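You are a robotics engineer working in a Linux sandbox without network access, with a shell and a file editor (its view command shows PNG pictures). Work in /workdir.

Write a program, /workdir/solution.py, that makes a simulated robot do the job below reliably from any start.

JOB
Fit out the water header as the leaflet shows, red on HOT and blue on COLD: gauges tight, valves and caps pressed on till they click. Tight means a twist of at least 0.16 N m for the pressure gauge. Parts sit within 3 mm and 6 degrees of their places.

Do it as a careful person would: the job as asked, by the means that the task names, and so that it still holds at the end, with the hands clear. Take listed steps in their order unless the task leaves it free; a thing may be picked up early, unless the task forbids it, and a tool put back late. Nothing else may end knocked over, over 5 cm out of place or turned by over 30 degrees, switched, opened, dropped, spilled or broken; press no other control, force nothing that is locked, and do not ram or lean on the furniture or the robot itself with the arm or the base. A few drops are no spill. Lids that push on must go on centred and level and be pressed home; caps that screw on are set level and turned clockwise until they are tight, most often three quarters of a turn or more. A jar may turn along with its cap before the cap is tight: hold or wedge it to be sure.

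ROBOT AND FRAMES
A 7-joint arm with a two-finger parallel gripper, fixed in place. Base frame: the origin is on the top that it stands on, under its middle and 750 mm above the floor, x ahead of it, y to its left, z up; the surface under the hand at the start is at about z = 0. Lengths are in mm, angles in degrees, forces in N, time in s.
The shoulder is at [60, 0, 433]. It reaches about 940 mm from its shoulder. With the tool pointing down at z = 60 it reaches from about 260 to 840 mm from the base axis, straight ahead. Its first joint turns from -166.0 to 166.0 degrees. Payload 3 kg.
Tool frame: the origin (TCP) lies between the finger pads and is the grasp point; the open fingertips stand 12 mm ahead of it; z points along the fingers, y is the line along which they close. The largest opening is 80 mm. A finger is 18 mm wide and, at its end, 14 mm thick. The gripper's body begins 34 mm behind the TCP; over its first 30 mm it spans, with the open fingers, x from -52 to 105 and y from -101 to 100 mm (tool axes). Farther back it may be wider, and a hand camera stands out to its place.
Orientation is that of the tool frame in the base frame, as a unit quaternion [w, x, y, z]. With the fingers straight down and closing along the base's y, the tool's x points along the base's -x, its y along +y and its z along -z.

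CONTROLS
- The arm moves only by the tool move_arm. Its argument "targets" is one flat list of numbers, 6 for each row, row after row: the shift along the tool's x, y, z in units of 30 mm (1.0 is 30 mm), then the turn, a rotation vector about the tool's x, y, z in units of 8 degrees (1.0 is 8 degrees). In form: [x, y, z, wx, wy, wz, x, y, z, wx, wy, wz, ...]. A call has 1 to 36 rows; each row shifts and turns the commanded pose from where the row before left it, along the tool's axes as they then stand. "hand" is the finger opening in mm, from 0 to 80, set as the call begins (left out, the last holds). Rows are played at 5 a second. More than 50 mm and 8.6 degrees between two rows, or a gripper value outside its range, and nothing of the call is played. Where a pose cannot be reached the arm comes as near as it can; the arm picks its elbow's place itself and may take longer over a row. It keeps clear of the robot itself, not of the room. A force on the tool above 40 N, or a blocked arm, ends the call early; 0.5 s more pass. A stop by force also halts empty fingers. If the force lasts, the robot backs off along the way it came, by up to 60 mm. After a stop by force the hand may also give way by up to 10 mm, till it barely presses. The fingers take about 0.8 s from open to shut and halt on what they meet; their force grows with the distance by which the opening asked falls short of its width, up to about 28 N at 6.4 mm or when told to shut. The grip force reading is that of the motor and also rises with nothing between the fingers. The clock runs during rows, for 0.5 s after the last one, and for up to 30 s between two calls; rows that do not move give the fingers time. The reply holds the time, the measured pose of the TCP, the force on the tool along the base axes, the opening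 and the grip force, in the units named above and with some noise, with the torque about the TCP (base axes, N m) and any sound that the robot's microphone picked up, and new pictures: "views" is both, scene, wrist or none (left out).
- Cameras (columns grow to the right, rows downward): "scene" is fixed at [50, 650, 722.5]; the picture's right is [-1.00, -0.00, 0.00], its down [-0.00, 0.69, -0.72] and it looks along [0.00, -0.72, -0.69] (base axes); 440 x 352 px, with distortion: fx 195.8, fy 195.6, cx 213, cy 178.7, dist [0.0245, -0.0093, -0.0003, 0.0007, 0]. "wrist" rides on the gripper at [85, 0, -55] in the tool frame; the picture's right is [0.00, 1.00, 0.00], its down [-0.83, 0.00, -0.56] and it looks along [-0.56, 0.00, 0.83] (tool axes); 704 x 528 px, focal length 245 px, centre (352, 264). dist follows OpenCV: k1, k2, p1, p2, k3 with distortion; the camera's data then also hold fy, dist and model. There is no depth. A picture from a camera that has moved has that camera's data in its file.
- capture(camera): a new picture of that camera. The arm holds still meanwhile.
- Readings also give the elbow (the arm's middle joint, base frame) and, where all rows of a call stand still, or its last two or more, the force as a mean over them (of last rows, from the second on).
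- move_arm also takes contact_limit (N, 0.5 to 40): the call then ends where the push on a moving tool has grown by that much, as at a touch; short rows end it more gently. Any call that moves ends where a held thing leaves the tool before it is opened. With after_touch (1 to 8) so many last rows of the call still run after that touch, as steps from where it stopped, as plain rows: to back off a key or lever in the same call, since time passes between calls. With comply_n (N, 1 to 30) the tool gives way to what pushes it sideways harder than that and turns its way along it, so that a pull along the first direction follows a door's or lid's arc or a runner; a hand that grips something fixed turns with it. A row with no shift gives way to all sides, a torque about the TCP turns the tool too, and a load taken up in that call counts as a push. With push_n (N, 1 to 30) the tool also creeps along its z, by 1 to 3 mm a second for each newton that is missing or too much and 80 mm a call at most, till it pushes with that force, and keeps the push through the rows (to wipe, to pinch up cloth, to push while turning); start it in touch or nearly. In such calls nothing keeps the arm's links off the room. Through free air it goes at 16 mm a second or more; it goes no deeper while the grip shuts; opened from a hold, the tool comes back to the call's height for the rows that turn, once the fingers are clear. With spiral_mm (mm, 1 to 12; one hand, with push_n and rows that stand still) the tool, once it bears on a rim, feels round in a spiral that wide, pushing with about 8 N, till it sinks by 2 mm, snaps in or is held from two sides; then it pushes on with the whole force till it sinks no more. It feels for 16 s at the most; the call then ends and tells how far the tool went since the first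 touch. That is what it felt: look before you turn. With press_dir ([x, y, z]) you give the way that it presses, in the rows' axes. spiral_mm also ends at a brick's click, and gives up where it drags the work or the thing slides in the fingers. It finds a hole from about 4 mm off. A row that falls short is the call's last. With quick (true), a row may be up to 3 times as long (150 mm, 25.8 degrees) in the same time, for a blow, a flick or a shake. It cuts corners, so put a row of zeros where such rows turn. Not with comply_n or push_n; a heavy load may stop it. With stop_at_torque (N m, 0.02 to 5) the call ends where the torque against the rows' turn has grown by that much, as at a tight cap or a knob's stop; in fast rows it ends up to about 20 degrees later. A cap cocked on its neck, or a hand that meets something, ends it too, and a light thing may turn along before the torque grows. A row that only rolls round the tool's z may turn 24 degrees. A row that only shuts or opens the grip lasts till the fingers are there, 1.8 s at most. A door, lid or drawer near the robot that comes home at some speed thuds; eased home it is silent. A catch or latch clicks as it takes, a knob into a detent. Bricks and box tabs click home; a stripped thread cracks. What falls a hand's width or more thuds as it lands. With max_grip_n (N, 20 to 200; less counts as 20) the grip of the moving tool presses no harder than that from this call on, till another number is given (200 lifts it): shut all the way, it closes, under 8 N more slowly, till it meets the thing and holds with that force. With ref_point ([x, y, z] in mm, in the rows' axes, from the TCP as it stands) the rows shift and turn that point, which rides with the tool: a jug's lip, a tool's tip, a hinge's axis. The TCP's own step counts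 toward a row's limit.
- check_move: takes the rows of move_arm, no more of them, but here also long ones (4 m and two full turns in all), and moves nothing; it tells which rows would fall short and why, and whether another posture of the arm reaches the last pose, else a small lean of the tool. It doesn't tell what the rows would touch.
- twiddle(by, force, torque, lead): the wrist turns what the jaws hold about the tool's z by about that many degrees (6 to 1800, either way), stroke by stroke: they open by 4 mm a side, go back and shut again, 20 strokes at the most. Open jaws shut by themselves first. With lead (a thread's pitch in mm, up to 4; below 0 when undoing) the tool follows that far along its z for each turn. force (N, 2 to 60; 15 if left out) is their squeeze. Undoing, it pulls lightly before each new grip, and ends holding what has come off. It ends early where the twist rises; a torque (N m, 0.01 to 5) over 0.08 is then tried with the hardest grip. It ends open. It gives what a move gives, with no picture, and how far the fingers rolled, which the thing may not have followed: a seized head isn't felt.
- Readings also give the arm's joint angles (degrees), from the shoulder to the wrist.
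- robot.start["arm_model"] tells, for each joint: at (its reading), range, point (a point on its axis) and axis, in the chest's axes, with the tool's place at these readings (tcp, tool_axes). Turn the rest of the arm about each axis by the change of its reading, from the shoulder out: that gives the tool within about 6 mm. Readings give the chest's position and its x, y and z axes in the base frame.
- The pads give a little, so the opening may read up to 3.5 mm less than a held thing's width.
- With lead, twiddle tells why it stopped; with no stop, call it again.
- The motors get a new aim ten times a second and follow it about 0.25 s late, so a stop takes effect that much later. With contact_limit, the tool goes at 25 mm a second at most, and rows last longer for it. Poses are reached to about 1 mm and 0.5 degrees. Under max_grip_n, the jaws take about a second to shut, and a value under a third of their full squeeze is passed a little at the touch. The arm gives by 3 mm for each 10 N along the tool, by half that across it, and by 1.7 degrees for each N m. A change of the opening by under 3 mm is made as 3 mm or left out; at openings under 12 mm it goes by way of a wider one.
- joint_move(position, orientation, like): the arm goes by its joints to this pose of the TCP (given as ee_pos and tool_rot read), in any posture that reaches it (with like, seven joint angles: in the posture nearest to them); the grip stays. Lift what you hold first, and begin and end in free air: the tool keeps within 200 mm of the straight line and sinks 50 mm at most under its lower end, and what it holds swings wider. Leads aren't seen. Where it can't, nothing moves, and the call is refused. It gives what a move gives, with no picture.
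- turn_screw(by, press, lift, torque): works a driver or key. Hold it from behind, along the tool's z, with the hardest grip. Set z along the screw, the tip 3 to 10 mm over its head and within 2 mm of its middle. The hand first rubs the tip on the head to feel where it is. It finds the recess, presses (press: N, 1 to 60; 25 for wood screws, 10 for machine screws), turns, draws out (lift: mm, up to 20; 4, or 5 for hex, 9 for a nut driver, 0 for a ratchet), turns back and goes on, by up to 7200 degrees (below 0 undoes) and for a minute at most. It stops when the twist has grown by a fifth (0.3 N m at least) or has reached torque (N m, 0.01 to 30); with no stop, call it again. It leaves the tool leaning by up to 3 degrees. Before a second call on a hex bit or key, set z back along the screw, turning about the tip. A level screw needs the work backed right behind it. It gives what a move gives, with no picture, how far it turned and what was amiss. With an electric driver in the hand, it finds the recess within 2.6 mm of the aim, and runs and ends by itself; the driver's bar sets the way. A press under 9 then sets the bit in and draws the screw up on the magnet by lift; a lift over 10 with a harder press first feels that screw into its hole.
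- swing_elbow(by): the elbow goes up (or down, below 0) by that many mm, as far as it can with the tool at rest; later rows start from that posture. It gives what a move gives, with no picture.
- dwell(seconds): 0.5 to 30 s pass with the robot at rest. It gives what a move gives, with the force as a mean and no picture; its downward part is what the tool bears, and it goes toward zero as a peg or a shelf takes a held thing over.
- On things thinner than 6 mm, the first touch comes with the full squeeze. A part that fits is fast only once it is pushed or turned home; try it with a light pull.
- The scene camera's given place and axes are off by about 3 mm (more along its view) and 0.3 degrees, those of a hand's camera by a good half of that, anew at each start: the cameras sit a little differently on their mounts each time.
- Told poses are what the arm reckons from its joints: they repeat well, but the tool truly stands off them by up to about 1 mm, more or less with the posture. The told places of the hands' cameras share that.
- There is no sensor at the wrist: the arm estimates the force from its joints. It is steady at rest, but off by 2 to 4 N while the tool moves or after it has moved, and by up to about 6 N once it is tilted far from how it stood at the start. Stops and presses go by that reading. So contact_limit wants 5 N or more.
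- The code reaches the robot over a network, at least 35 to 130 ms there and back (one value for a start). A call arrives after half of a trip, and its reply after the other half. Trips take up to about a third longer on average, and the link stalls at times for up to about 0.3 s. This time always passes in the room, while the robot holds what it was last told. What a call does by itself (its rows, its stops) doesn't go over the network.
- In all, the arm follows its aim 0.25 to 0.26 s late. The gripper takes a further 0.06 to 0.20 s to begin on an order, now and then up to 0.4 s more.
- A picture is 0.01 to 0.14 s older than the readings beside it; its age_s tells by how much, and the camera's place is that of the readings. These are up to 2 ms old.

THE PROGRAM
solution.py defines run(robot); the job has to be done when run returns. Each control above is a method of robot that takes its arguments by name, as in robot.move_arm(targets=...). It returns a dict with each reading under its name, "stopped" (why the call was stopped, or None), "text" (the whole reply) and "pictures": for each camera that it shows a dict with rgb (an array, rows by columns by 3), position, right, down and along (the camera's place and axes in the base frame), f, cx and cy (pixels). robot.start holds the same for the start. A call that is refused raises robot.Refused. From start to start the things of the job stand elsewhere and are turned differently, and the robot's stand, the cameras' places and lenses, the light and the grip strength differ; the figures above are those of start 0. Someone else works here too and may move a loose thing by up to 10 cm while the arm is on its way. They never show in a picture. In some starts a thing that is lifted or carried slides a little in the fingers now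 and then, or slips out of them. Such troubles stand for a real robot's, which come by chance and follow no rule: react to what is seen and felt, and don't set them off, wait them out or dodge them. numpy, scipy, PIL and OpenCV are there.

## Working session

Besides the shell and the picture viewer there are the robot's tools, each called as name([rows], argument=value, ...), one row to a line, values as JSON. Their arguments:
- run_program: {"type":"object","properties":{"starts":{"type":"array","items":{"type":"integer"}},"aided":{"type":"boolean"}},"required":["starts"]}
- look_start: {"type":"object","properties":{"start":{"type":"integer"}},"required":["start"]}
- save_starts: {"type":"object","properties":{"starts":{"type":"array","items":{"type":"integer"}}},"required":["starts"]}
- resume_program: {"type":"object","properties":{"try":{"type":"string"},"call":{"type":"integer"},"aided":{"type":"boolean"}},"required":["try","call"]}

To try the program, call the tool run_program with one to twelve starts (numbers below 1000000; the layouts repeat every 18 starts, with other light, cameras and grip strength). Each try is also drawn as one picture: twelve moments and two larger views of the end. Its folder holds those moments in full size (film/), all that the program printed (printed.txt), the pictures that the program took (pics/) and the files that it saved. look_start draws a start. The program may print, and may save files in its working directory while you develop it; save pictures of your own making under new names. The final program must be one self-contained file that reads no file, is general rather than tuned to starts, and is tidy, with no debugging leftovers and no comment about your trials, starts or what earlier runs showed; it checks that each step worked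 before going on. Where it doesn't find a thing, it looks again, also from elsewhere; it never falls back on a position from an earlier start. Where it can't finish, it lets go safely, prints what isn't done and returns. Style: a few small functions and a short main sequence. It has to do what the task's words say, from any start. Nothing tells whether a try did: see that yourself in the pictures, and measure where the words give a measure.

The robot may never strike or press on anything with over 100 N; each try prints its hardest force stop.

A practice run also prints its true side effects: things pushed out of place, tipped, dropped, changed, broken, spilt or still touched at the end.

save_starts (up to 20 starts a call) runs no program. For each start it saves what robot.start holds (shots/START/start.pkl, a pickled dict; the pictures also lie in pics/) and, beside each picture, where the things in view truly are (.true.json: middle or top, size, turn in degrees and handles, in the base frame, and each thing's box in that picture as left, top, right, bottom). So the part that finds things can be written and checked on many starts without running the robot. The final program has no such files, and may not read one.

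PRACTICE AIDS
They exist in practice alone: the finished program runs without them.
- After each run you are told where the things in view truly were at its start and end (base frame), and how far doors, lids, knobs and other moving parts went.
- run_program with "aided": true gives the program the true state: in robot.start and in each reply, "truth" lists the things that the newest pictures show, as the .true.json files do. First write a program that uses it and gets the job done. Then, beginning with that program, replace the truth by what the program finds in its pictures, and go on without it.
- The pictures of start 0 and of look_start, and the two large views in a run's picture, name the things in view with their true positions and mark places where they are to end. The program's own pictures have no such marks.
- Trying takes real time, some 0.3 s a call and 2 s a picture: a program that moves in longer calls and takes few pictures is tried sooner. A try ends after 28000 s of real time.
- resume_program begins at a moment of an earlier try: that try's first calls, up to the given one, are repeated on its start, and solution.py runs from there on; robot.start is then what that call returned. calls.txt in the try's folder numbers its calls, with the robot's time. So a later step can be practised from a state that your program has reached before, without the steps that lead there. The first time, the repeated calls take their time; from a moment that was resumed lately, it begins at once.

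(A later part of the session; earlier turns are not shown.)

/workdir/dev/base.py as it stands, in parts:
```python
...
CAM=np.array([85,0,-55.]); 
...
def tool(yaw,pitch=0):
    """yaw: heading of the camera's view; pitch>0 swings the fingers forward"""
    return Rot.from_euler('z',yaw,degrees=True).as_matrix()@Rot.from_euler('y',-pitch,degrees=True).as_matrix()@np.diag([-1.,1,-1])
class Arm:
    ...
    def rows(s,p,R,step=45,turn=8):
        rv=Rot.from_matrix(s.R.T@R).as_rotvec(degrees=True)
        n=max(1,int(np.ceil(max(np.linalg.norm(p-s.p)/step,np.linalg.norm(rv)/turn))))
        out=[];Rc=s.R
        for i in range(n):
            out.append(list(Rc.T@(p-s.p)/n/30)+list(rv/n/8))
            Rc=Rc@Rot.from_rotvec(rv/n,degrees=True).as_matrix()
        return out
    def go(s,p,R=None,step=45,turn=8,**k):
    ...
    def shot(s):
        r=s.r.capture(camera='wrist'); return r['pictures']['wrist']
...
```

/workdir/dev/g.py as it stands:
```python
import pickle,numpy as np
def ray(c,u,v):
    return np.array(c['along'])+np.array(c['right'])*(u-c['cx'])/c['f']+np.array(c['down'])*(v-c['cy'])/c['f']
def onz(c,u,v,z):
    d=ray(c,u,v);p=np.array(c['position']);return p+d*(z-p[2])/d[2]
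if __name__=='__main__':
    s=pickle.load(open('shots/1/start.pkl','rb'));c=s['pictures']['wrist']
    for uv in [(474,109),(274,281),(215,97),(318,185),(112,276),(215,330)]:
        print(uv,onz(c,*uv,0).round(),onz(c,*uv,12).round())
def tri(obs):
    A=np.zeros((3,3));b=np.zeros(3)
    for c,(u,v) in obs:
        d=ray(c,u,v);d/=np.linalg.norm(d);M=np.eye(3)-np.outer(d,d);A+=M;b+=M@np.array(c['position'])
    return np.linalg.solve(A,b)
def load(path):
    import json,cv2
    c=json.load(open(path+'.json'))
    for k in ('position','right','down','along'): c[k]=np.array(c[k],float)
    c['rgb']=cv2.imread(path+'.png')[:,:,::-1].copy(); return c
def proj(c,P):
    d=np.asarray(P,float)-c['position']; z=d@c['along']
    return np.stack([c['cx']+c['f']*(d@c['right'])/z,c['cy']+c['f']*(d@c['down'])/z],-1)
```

View /workdir/view/a.png

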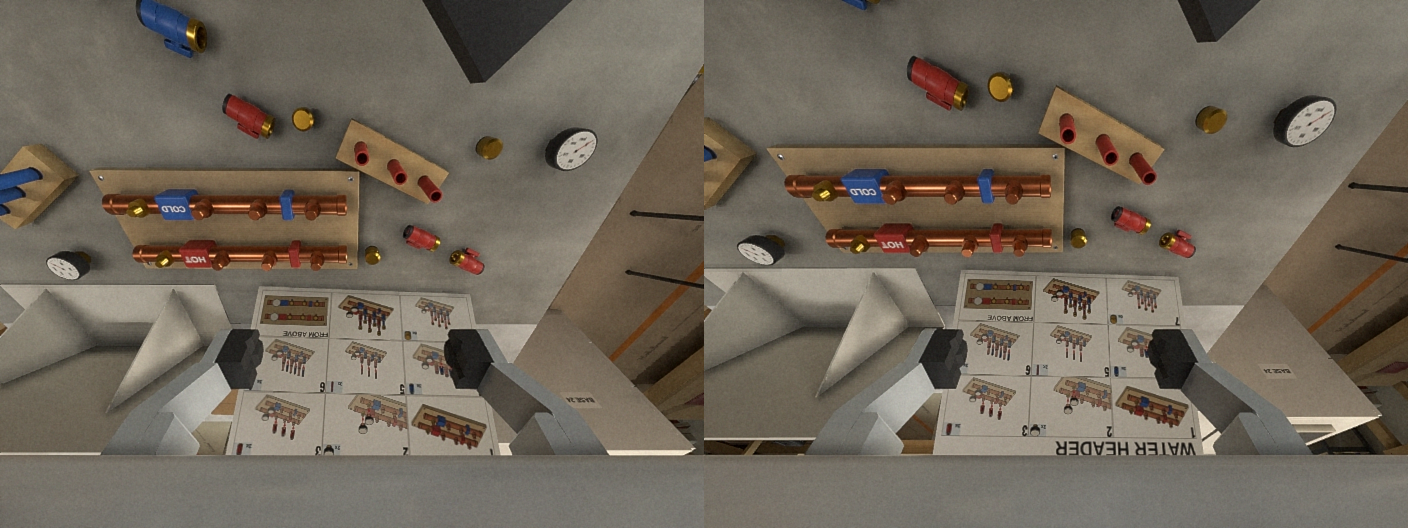

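```bash
cd /workdir; python3 - <<'E'
import sys; sys.path.insert(0,'dev')
from g import *
import cv2
c0,c2,c4,c6=[load(f'runs/003_start1/pics/{n}_wrist') for n in ('000','002','004','006')]
A=tri([(c0,(474,109)),(c4,(1178-704,277)),(c6,(518,262))])
B=tri([(c0,(274,281)),(c4,(961-704,270)),(c6,(249,252))])
C=tri([(c0,(460,287)),(c4,(1111-704,376)),(c6,(440,388))])
D=tri([(c0,(312,456)),(c4,(934-704,452))])
E=tri([(c0,(690,286)),(c4,(1196-704,440))])
print(A,B,C,D,E)
# plane sweep
u=(B-A);u[2]=0;u/=np.linalg.norm(u);n=np.array([-u[1],u[0],0]);print(u,n)
best=[]
for ang in range(40,80):
  for off in range(-20,20,2):
    v=n*np.cos(np.radians(ang))+np.array([0,0,np.sin(np.radians(ang))])
    a,b=np.meshgrid(np.arange(10,400,2.),np.arange(220,10,-2.))
    P=np.array([A[0],A[1],0])+n*off+a[...,None]*u+b[...,None]*v
    W=[cv2.remap(cv2.cvtColor(c['rgb'],7),*proj(c,P).astype(np.float32).transpose(2,0,1),1).astype(float) for c in (c0,c4,c6)]
    W=[cv2.GaussianBlur(w,(0,0),1)-cv2.GaussianBlur(w,(0,0),5) for w in W]
    best.append((np.corrcoef(W[0].ravel(),W[1].ravel())[0,1]+np.corrcoef(W[0].ravel(),W[2].ravel())[0,1],ang,off))
print(sorted(best)[-5:])
E
```

```text
[304.80946864 533.12481495  10.39457521] [587.31934848 229.84665479   3.8357021 ] [468.96882968 500.55734298 160.3955575 ] [685.16721757 326.31242097 253.60243318] [408.22553052 620.65392729 239.02353869]
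[ 0.68160908 -0.73171652  0.        ] [0.73171652 0.68160908 0.        ]
[(np.float64(1.491517036371516), 60, 0), (np.float64(1.4919577871541638), 58, -6), (np.float64(1.516157698951436), 61, 0), (np.float64(1.5343076564638025), 59, -4), (np.float64(1.5442613420607745), 60, -2)]
```

```bash
cd /workdir; cat dev/base.py > solution.py; cat >> solution.py <<'E'
def run(robot):
    a=Arm(robot)
    u=np.array([0.6816,-0.7317,0]);n=np.array([0.7317,0.6816,0]);O=np.array([304.8,533.1,0])-2*n
    v=n*.5+np.array([0,0,.866]); m=-n*.866+np.array([0,0,.5])
    for vv,pitch,ang,dist in((210,35,53,135),(130,30,48,135),(45,20,36,150)):
        for uu in ((75,207,340) if vv!=130 else (340,207,75)):
            R=tool(43,pitch)
            d=n*np.sin(np.radians(ang))-np.array([0,0,np.cos(np.radians(ang))])
            c=O+u*uu+v*vv-d*dist
            p=c-R@CAM
            print('tip clearance',(p+R[:,2]*12-O)@m)
            a.go(p,R,turn=5); a.shot()
    a.go(a.p+[-30,-30,50],tool(43,0))
    # header close-ups
    for p,yaw in (([520,130,150],43),([420,230,150],43),([540,110,130],-47),([470,170,150],-47)):
        a.go(p,tool(yaw,0)); a.shot()
    a.go([450,-100,200],tool(0,0))
    for p,yaw in (([490,-246,70],0),([447,-290,70],-90),([447,-246,50],-90),([447,-200,70],90),([580,-397,70],0)):
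        a.go(p,tool(yaw,0)); a.shot()
E
```

```text
(no output)
```

run_program(starts=[1])

```text
start 1: the program ran to its end; ended at 38 s after 38 calls; force stops 0; side effects: none; picture: runs/004_start1/film.png
truly, at the start (base frame, mm): red pipe stub middle [271.0, 188.0, 45.0], turned -70.0 degrees; red pipe stub middle [255.0, 235.0, 45.0], turned -70.0 degrees; red pipe stub middle [238.0, 282.0, 45.0], turned -70.0 degrees; blue pipe stub middle [614.0, -107.0, 45.0], turned -14.0 degrees; blue pipe stub middle [662.0, -119.0, 45.0], turned -14.0 degrees; blue pipe stub middle [711.0, -131.0, 45.0], turned -14.0 degrees; red valve middle [351.0, 65.0, 11.0], turned 16.0 degrees; test cap middle [148.0, 311.0, 14.0], turned -118.0 degrees; red valve middle [261.0, 459.0, 11.0], turned -163.0 degrees; test cap middle [300.0, 113.0, 14.0], turned 69.0 degrees; red valve middle [300.0, 361.0, 11.0], turned 19.0 degrees; test cap middle [377.0, 329.0, 14.0], turned 15.0 degrees; blue valve middle [447.0, -246.0, 11.0], turned 88.0 degrees; test cap middle [544.0, -397.0, 14.0], turned -176.0 degrees; blue valve middle [731.0, -274.0, 11.0], turned -173.0 degrees; test cap middle [350.0, -115.0, 14.0], turned 81.0 degrees
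truly, at the end (base frame, mm): blue pipe stub middle [711.0, -131.0, 45.0], turned -14.0 degrees; blue valve middle [447.0, -246.0, 11.0], turned 88.0 degrees; test cap middle [544.0, -397.0, 14.0], turned -176.0 degrees; blue valve middle [731.0, -274.0, 11.0], turned -173.0 degrees; test cap middle [350.0, -115.0, 14.0], turned 81.0 degrees; blue valve middle [336.0, -38.0, 11.0], turned 23.0 degrees; test cap middle [548.0, -232.0, 14.0], turned -118.0 degrees; pressure gauge middle [757.0, -33.0, 19.0], turned 46.0 degrees; pipe block middle [662.0, -119.0, 12.0], turned -14.0 degrees
0.9, 3.5] gap 80.0 j [3.6, 28.1, 22.3, 123.4, -45.5, -3.3, 23.6] None
tip clearance 31.526986468198594
go [583.2 327.8 197.8] err [ 0.8 -1.  -0.2] ang 0.26 F [0.5, 1.4, 2.4] gap 80.0 j [13.9, 32.0, 9.6, 125.5, -47.1, -7.9, 26.1] None
tip clearance 31.526986468198608
go [492.5 425.2 197.8] err [ 0.4 -0.1  0.7] ang 0.29 F [-0.8, 1.1, 1.7] gap 80.0 j [49.8, 29.6, -11.7, 129.6, -36.5, -11.0, 36.1] None
tip clearance 31.52698646819865
go [402.6 521.7 197.8] err [ 0.1 -0.8  0.1] ang 0.25 F [1.1, -0.1, 2.7] gap 80.0 j [75.1, 31.9, -21.8, 127.1, -26.3, -6.9, 43.4] None
tip clearance 31.06982619541086
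go [378.6 499.4 137.7] err [0.  0.6 0.5] ang 0.22 F [1.0, -0.7, 2.5] gap 80.0 j [62.5, 35.0, -8.5, 126.1, -30.8, -0.4, 44.2] None
tip clearance 31.06982619541089
go [468.6 402.8 137.7] err [0.2 0.2 0.6] ang 0.17 F [-0.3, 0.4, 1.8] gap 80.0 j [40.8, 33.6, -1.8, 129.7, -34.5, -4.0, 31.3] None
tip clearance 31.06982619541092
go [559.2 305.5 137.7] err [ 0.1 -0.5 -0.2] ang 0.07 F [-1.6, 0.0, 2.6] gap 80.0 j [13.6, 35.9, 11.1, 126.9, -37.3, -1.1, 16.0] None
go [529.2 275.5 187.7] err [ 0.1 -0.6 -0.1] ang 0.33 F [-0.6, -2.2, 1.8] gap 80.0 j [-0.4, 26.5, 29.0, 127.6, -24.5, 30.9, 4.3] None
go [520. 130. 150.] err [-0.6 -1.  -0.3] ang 0.18 F [-1.1, 0.6, -0.7] gap 80.0 j [-13.9, 24.4, 25.0, 139.3, -29.0, 20.6, -6.6] None
go [420. 230. 150.] err [ 0.1 -0.1  0.8] ang 0.18 F [-0.6, 0.9, 0.8] gap 80.0 j [1.1, 19.3, 25.4, 148.4, -31.4, 16.2, 12.6] None
go [540. 110. 130.] err [0.5 0.  0.4] ang 0.21 F [-1.1, -0.8, 1.3] gap 80.0 j [4.5, 26.4, 6.8, 136.6, -9.9, 17.4, 67.2] None
go [470. 170. 150.] err [-0.3 -0.1  0.2] ang 0.12 F [0.7, 0.3, 1.4] gap 80.0 j [13.0, 18.5, 7.6, 146.8, -9.8, 15.0, 76.7] None
go [ 450. -100.  200.] err [-0.2 -0.1 -0.4] ang 0.41 F [-1.6, 0.7, 2.6] gap 80.0 j [-25.2, 4.9, 10.2, 155.8, -2.5, 19.2, -12.9] None
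go [ 490. -246.   70.] err [-0.5 -0.3  0.2] ang 0.11 F [-0.9, 0.2, 2.2] gap 80.0 j [-34.2, 36.5, 2.8, 132.6, -9.2, 11.0, -22.9] None
go [ 447. -290.   70.] err [ 0.1  0.2 -0.2] ang 0.2 F [-1.7, -0.7, 1.3] gap 80.0 j [-24.5, 36.3, -7.9, 133.9, 25.8, 11.0, 33.9] None
go [ 447. -246.   50.] err [-0.3 -0.3 -0.7] ang 0.2 F [-0.8, -0.8, 1.6] gap 80.0 j [-22.7, 38.2, -4.5, 136.6, 28.3, 5.8, 35.6] None
go [ 447. -200.   70.] err [-0.4  0.1 -0.1] ang 0.23 F [-0.6, 0.4, 1.1] gap 80.0 j [-46.9, 34.3, 10.8, 140.2, -46.4, 8.3, -82.0] None
go [ 580. -397.   70.] err [-0.4  0.4 -0.5] ang 0.49 F [-1.4, 1.1, 1.1] gap 80.0 j [-43.9, 52.0, 6.6, 97.3, -9.5, 31.6, -31.5] None
```

```bash
cd /workdir; ls runs/004_start1/pics/*wrist.png; python3 - <<'E'
import sys,glob; sys.path.insert(0,'dev')
from g import *
import cv2
fs=sorted(glob.glob('runs/004_start1/pics/*wrist.png'))[1:]
cs=[load(f[:-4]) for f in fs]
u=np.array([0.6816,-0.7317,0]);n=np.array([0.7317,0.6816,0]);O=np.array([304.8,533.1,0])-2*n
v=n*.5+np.array([0,0,.866])
k=0;rows=[]
for vv in (210,130,45):
    r={}
    for uu in ((75,207,340) if vv!=130 else (340,207,75)):
        a,b=np.meshgrid(np.arange(-72,72,.22),np.arange(48,-48,-.22))
        P=O+(a[...,None]+uu)*u+(b[...,None]+vv)*v
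        r[uu]=cv2.remap(cs[k]['rgb'][:,:,::-1],*proj(cs[k],P).astype(np.float32).transpose(2,0,1),cv2.INTER_CUBIC);k+=1
    rows.append(np.hstack([r[x] for x in sorted(r)]))
cv2.imwrite('view/leaf.png',cv2.convertScaleAbs(np.vstack(rows),alpha=1.4))
cv2.imwrite('view/a.png',np.vstack([np.hstack([c['rgb'][:,:,::-1] for c in cs[9:11]]),np.hstack([c['rgb'][:,:,::-1] for c in cs[11:13]])]))
cv2.imwrite('view/b.png',np.vstack([np.hstack([c['rgb'][:,:,::-1] for c in cs[13:15]]),np.hstack([c['rgb'][:,:,::-1] for c in cs[15:17]])]))
E
```

```text
runs/004_start1/pics/000_wrist.png
runs/004_start1/pics/002_wrist.png
runs/004_start1/pics/004_wrist.png
runs/004_start1/pics/007_wrist.png
runs/004_start1/pics/009_wrist.png
runs/004_start1/pics/011_wrist.png
runs/004_start1/pics/013_wrist.png
runs/004_start1/pics/015_wrist.png
runs/004_start1/pics/018_wrist.png
runs/004_start1/pics/020_wrist.png
runs/004_start1/pics/024_wrist.png
runs/004_start1/pics/026_wrist.png
runs/004_start1/pics/028_wrist.png
runs/004_start1/pics/031_wrist.png
runs/004_start1/pics/034_wrist.png
runs/004_start1/pics/037_wrist.png
runs/004_start1/pics/039_wrist.png
runs/004_start1/pics/042_wrist.png
runs/004_start1/pics/044_wrist.png
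```

View /workdir/view/leaf.png

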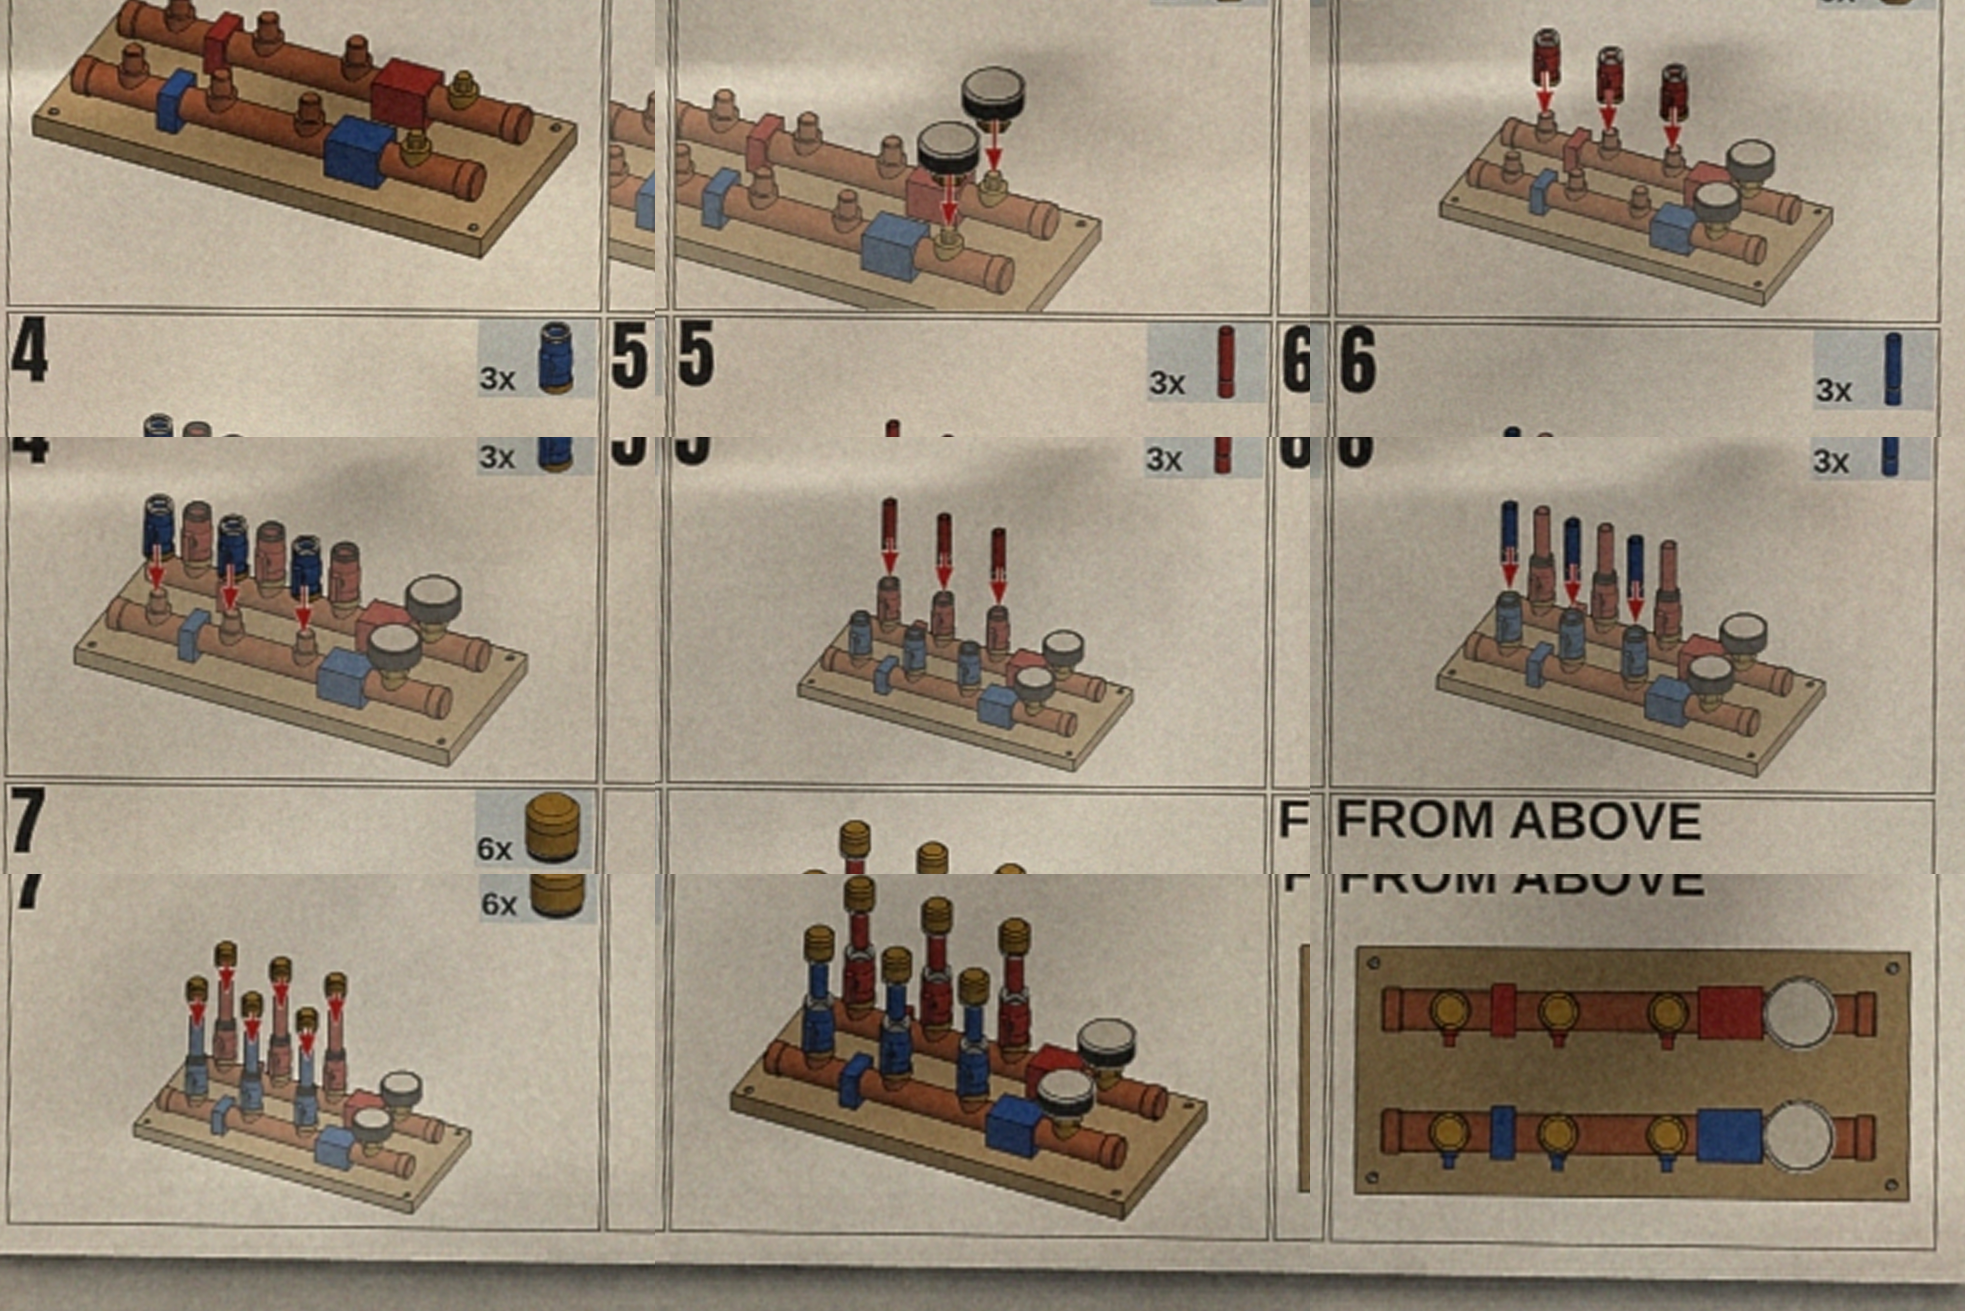

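View /workdir/view/a.png

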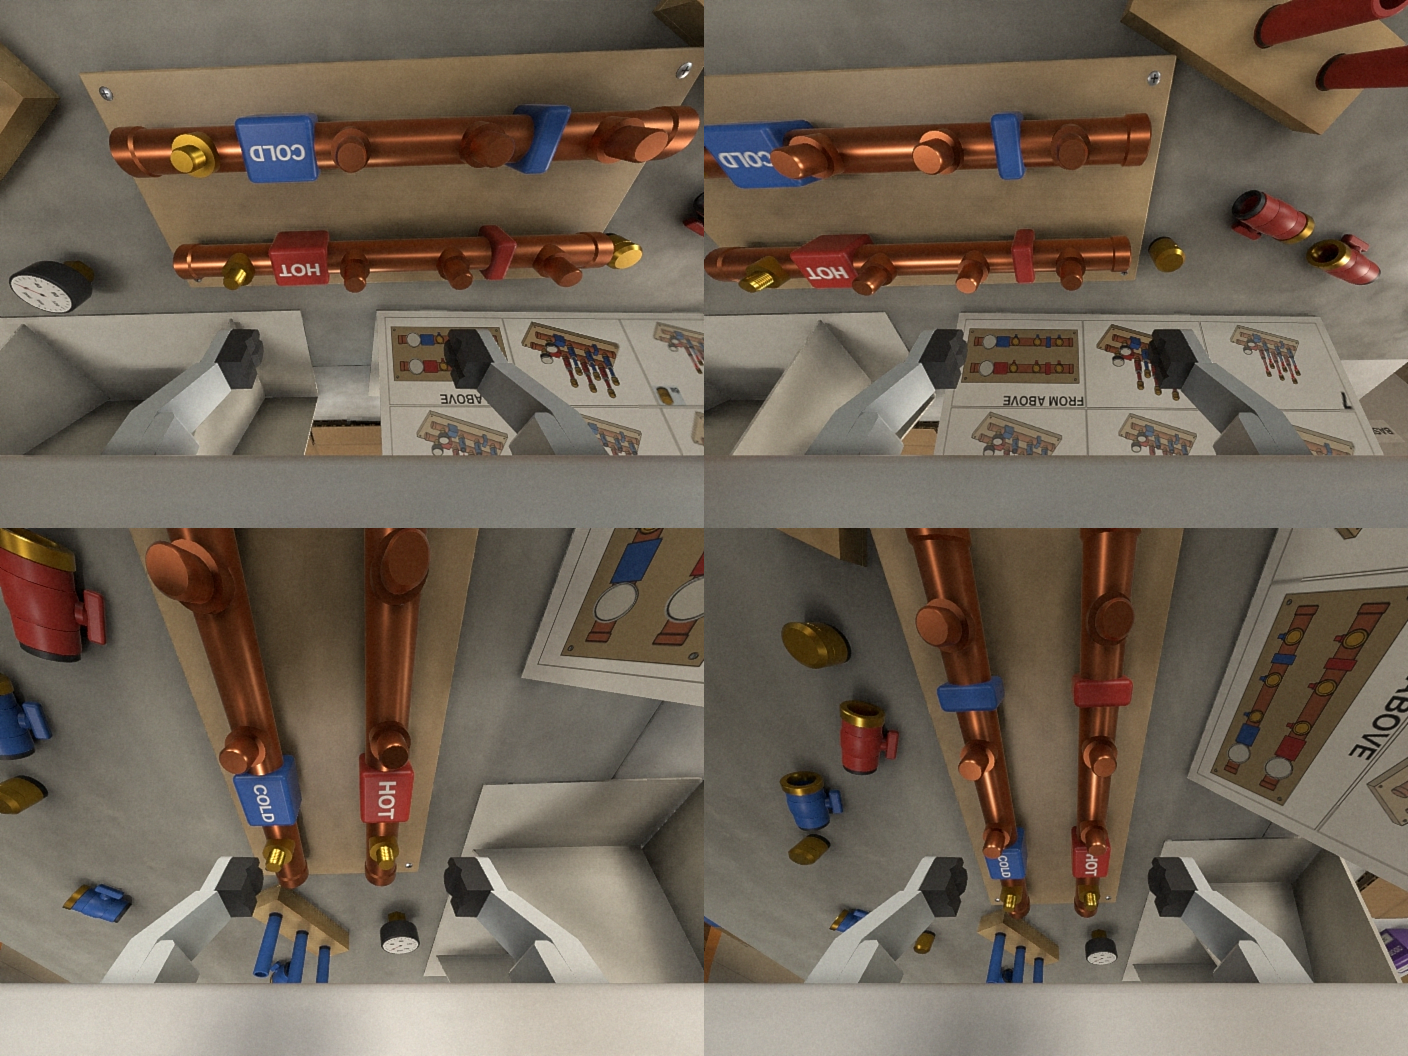

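View /workdir/view/b.png

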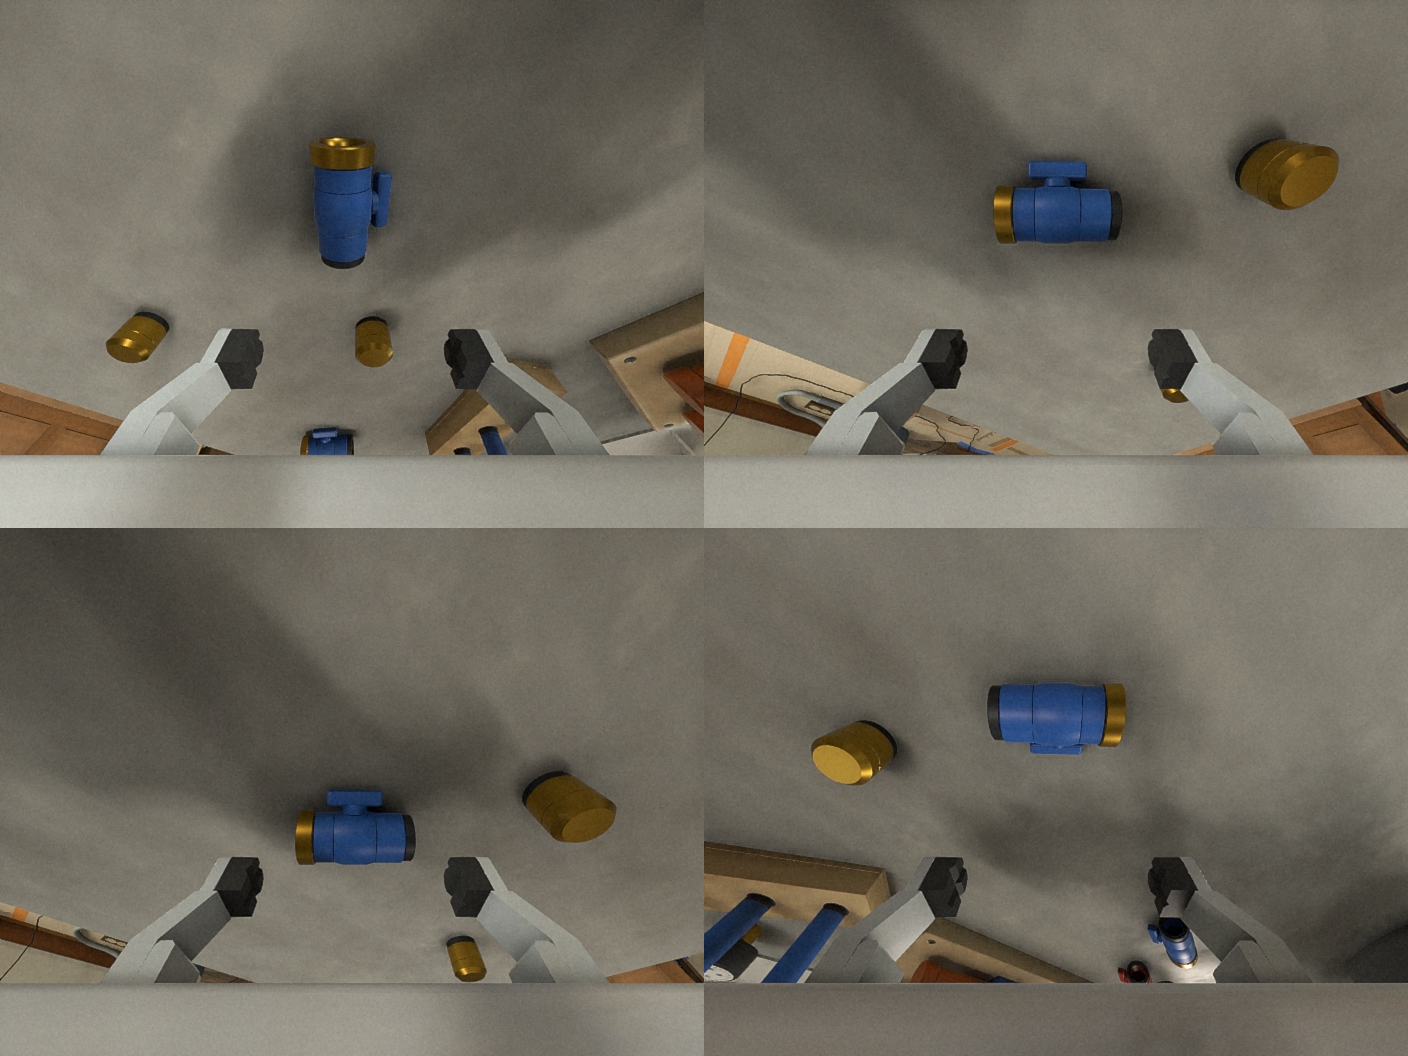

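```bash
cd /workdir; python3 - <<'E'
import sys,glob; sys.path.insert(0,'dev')
from g import *
np.set_printoptions(precision=1,suppress=True)
a,b,c,d=[load(f'runs/004_start1/pics/{n}_wrist') for n in ('024','026','028','031')]
P={}
P['cold1']=tri([(a,(644,143)),(b,(1070-704,152)),(d,(938-704,625-528))])
P['cold2']=tri([(a,(497,152)),(b,(927-704,157)),(c,(172,567-528)),(d,(970-704,764-528))])
P['cold3']=tri([(a,(350,155)),(b,(787-704,162)),(c,(235,758-528)),(d,(993-704,848-528))])
P['coldg']=tri([(a,(186,159)),(c,(274,863-528))])
P['hot1']=tri([(a,(569,276)),(b,(1069-704,281)),(d,(1117-704,617-528))])
P['hot2']=tri([(a,(461,281)),(b,(966-704,284)),(c,(404,561-528)),(d,(1103-704,761-528))])
P['hot3']=tri([(a,(354,284)),(b,(863-704,288)),(c,(396,755-528)),(d,(1096-704,845-528))])
P['hotg']=tri([(a,(232,283)),(c,(387,862-528))])
P['screw']=tri([(a,(684,70)),(b,(1153-704,77))])
P['corner']=tri([(a,(189,287)),(c,(418,871-528))])
P['corner2']=onz(b,1174-704,56,18)
P['corner3']=onz(a,81,73,18)
P['corner4']=onz(b,1131-704,279,18)
P['coldblk']=tri([(a,(278,152)),(c,(261,800-528))])
P['hotblk']=tri([(a,(300,270)),(c,(387,800-528)),(b,(827-704,273))])
ex=P['cold3']-P['cold1']+P['hot3']-P['hot1'];ex[2]=0;ex/=np.linalg.norm(ex);ey=np.array([-ex[1],ex[0],0])
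O=(P['cold2']+P['hot2'])/2;O[2]=0
print(O,np.degrees(np.arctan2(ex[1],ex[0])))
for k,v in P.items(): print(k,v,np.array([(v-O)@ex,(v-O)@ey,v[2]]))
E
cat dev/base.py > solution.py; cat >> solution.py <<'E'
def run(robot):
    a=Arm(robot)
    a.go([430,150,260],tool(43,0)); r=robot.capture(camera='wrist')
    for t in r['truth']['things'] if isinstance(r['truth'],dict) else r['truth']: print(t)
    a.go([560,130,130],tool(43,0)); r=robot.capture(camera='wrist')
    for t in r['truth']['things'] if isinstance(r['truth'],dict) else r['truth']: print(t)
    a.go([450,0,250],tool(0,0))
    a.go([400,-330,250],tool(-40,0))
    for h in (40,16,0):
        a.go(a.p,hand=h); robot.dwell(seconds=1); a.shot()
    a.go([400,-400,450],tool(0,0),hand=40); robot.capture(camera='scene')
    a.go([400,-400,450],tool(-90,0),hand=80); robot.capture(camera='scene')
    a.go([400,-400,150],tool(-50,0),hand=30)
    for pitch in (0,15,25,40,-30,-45,-60,-75):
        P=np.array([330,-430,130.]) if pitch>=0 else np.array([290,-380,130.])
        a.go(P,tool(-50,pitch),turn=5)
        a.go([P[0],P[1],85],step=20)
        r=a.go([P[0],P[1],0],step=3,contact_limit=6)
        print('PITCH',pitch,r['ee_pos'],r['wrist_force'],r['wrist_torque'],r['stopped'])
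        robot.capture(camera='scene')
        a.go(P)
E
```

```text
[452.6 169.9   0. ] -44.88585693857111
cold1 [370.4 192.9  66.4] [-74.5 -41.7  66.4]
cold2 [422.7 140.5  68.1] [ -0.5 -41.9  68.1]
cold3 [476.2  86.7  67.5] [ 75.5 -42.3  67.5]
coldg [539.3  24.   63.5] [164.4 -42.2  63.5]
hot1 [429.9 251.7  68.7] [-73.8  42.   68.7]
hot2 [482.4 199.3  68.5] [ 0.5 41.9 68.5]
hot3 [536.3 146.6  68.5] [75.8 42.6 68.5]
hotg [599.2  83.4  65.1] [165.   42.2  65.1]
screw [310.6 207.3  17.3] [-127.   -73.7   17.3]
corner [684.8  58.9  14. ] [242.9  85.2  14. ]
corner2 [296.2 207.5  18. ] [-137.3  -83.7   18. ]
corner3 [560.8 -57.1  18. ] [236.9 -84.5  18. ]
corner4 [414.6 322.3  18. ] [-134.4   81.2   18. ]
coldblk [504.5  57.7  51.7] [116.  -42.8  51.7]
hotblk [565.8 116.6  50.6] [117.8  42.1  50.6]
```

run_program(starts=[1], aided=true)

```text
start 1: the program ran to its end; ended at 101 s after 60 calls; force stops 0; side effects: none; picture: runs/005_start1/film.png
truly, at the start (base frame, mm): red pipe stub middle [271.0, 188.0, 45.0], turned -70.0 degrees; red pipe stub middle [255.0, 235.0, 45.0], turned -70.0 degrees; red pipe stub middle [238.0, 282.0, 45.0], turned -70.0 degrees; blue pipe stub middle [614.0, -107.0, 45.0], turned -14.0 degrees; blue pipe stub middle [662.0, -119.0, 45.0], turned -14.0 degrees; blue pipe stub middle [711.0, -131.0, 45.0], turned -14.0 degrees; red valve middle [351.0, 65.0, 11.0], turned 16.0 degrees; test cap middle [148.0, 311.0, 14.0], turned -118.0 degrees; red valve middle [261.0, 459.0, 11.0], turned -163.0 degrees; test cap middle [300.0, 113.0, 14.0], turned 69.0 degrees; red valve middle [300.0, 361.0, 11.0], turned 19.0 degrees; test cap middle [377.0, 329.0, 14.0], turned 15.0 degrees; blue valve middle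 [447.0, -246.0, 11.0], turned 88.0 degrees; test cap middle [544.0, -397.0, 14.0], turned -176.0 degrees; blue valve middle [731.0, -274.0, 11.0], turned -173.0 degrees; test cap middle [350.0, -115.0, 14.0], turned 81.0 degrees
truly, at the end (base frame, mm): red pipe stub middle [271.0, 188.0, 45.0], turned -70.0 degrees; red pipe stub middle [255.0, 235.0, 45.0], turned -70.0 degrees; red pipe stub middle [238.0, 282.0, 45.0], turned -70.0 degrees; blue pipe stub middle [614.0, -107.0, 45.0], turned -14.0 degrees; blue pipe stub middle [662.0, -119.0, 45.0], turned -14.0 degrees; blue pipe stub middle [711.0, -131.0, 45.0], turned -14.0 degrees; red valve middle [351.0, 65.0, 11.0], turned 16.0 degrees; test cap middle [148.0, 311.0, 14.0], turned -118.0 degrees; red valve middle [261.0, 459.0, 11.0], turned -163.0 degrees; test cap middle [300.0, 113.0, 14.0], turned 69.0 degrees; red valve middle [300.0, 361.0, 11.0], turned 19.0 degrees; test cap middle [377.0, 329.0, 14.0], turned 15.0 degrees; blue valve middle [447.0, -246.0, 11.0], turned 88.0 degrees; blue valve middle [731.0, -274.0, 11.0], turned -173.0 degrees; test cap middle [350.0, -115.0, 14.0], turned 81.0 degrees; blue valve middle [336.0, -38.0, 11.0], turned 23.0 degrees
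 24.4, 149.3, 0.5, -14.2, -12.3] None
go [ 290. -380.  130.] err [ 10.7 -16.3 118.6] ang 8.98 F [0.9, 1.0, 0.8] gap 30.0 j [-69.8, 24.4, 13.6, 113.1, -8.5, 82.4, -1.4] None
go [ 290. -380.   85.] err [  6.5 -10.4 119.1] ang 9.13 F [0.3, 0.8, 3.4] gap 30.0 j [-69.1, 28.2, 12.5, 115.0, -9.3, 77.0, -0.7] None
go [ 290. -380.    0.] err [ -0.6  -0.9 121.1] ang 9.13 F [1.7, 0.6, 1.9] gap 30.0 j [-67.7, 37.0, 10.3, 115.6, -11.0, 67.5, 0.6] None
PITCH -30 [289.4, -380.9, 121.1] [1.7, 0.6, 1.9] [-0.05, -0.16, 0.15] None
go [ 290. -380.  130.] err [ 11.1 -17.  119. ] ang 8.89 F [-0.4, 0.6, 2.0] gap 30.0 j [-67.1, 24.1, 10.7, 113.1, -7.4, 82.2, -2.3] None
go [ 290. -380.  130.] err [ 11.6 -17.3 119.6] ang 9.02 F [1.2, -0.2, 2.7] gap 30.0 j [-66.1, 34.6, 11.3, 99.7, -9.2, 100.6, -0.9] None
go [ 290. -380.   85.] err [  7.8 -11.4 119.8] ang 9.14 F [0.4, 1.3, 2.5] gap 30.0 j [-65.6, 38.2, 10.4, 101.1, -9.6, 95.6, -0.5] None
go [ 290. -380.    0.] err [ -0.5  -0.6 119.5] ang 9.14 F [-0.2, 0.7, 2.4] gap 30.0 j [-65.9, 46.7, 10.0, 101.6, -11.3, 87.0, 0.9] None
PITCH -45 [289.5, -380.6, 119.5] [-0.2, 0.7, 2.4] [-0.18, -0.25, 0.0] None
go [ 290. -380.  130.] err [ 11.8 -17.2 118.5] ang 8.89 F [1.2, 1.4, 0.4] gap 30.0 j [-65.1, 34.4, 10.0, 99.9, -8.7, 100.2, -1.4] None
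go [ 290. -380.  130.] err [ 11.8 -17.4 118.4] ang 9.01 F [-0.8, 0.3, 1.8] gap 30.0 j [-62.8, 45.7, 8.6, 86.0, -9.1, 118.0, -1.5] None
go [ 290. -380.   85.] err [  8.1 -11.3 118.5] ang 9.19 F [1.5, 1.0, 3.5] gap 30.0 j [-63.4, 49.5, 9.3, 86.9, -9.8, 113.6, -0.5] None
go [ 290. -380.    0.] err [ -1.2   0.4 119.7] ang 9.19 F [1.1, 1.0, 4.1] gap 30.0 j [-63.6, 57.5, 8.9, 86.6, -10.9, 106.0, 0.4] None
PITCH -60 [288.8, -379.6, 119.7] [1.1, 1.0, 4.1] [-0.54, -0.47, 0.06] None
go [ 290. -380.  130.] err [ 10.8 -15.6 118.5] ang 8.9 F [0.5, 1.5, 3.6] gap 30.0 j [-62.8, 45.2, 8.6, 86.7, -9.1, 117.6, -1.4] None
go [ 290. -380.  130.] err [ 10.8 -16.5 118.9] ang 8.73 F [-1.2, 1.5, 2.6] gap 30.0 j [-61.6, 56.9, 8.6, 72.8, -10.4, 134.7, -1.5] None
go [ 290. -380.   85.] err [  6.7  -9.9 118.5] ang 9.02 F [0.2, 1.9, 1.9] gap 30.0 j [-61.2, 60.9, 7.8, 72.9, -10.3, 130.9, -1.3] None
go [ 290. -380.    0.] err [ -2.1   1.4 120.6] ang 9.06 F [-0.6, 1.1, 0.7] gap 30.0 j [-60.4, 69.4, 6.5, 70.3, -10.3, 124.8, -1.3] None
PITCH -75 [287.9, -378.6, 120.6] [-0.6, 1.1, 0.7] [-0.16, -0.23, 0.04] None
go [ 290. -380.  130.] err [ 10.  -14.9 119. ] ang 8.88 F [0.0, 1.1, 3.0] gap 30.0 j [-61.7, 56.5, 8.7, 73.5, -10.4, 134.5, -1.4] None
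```

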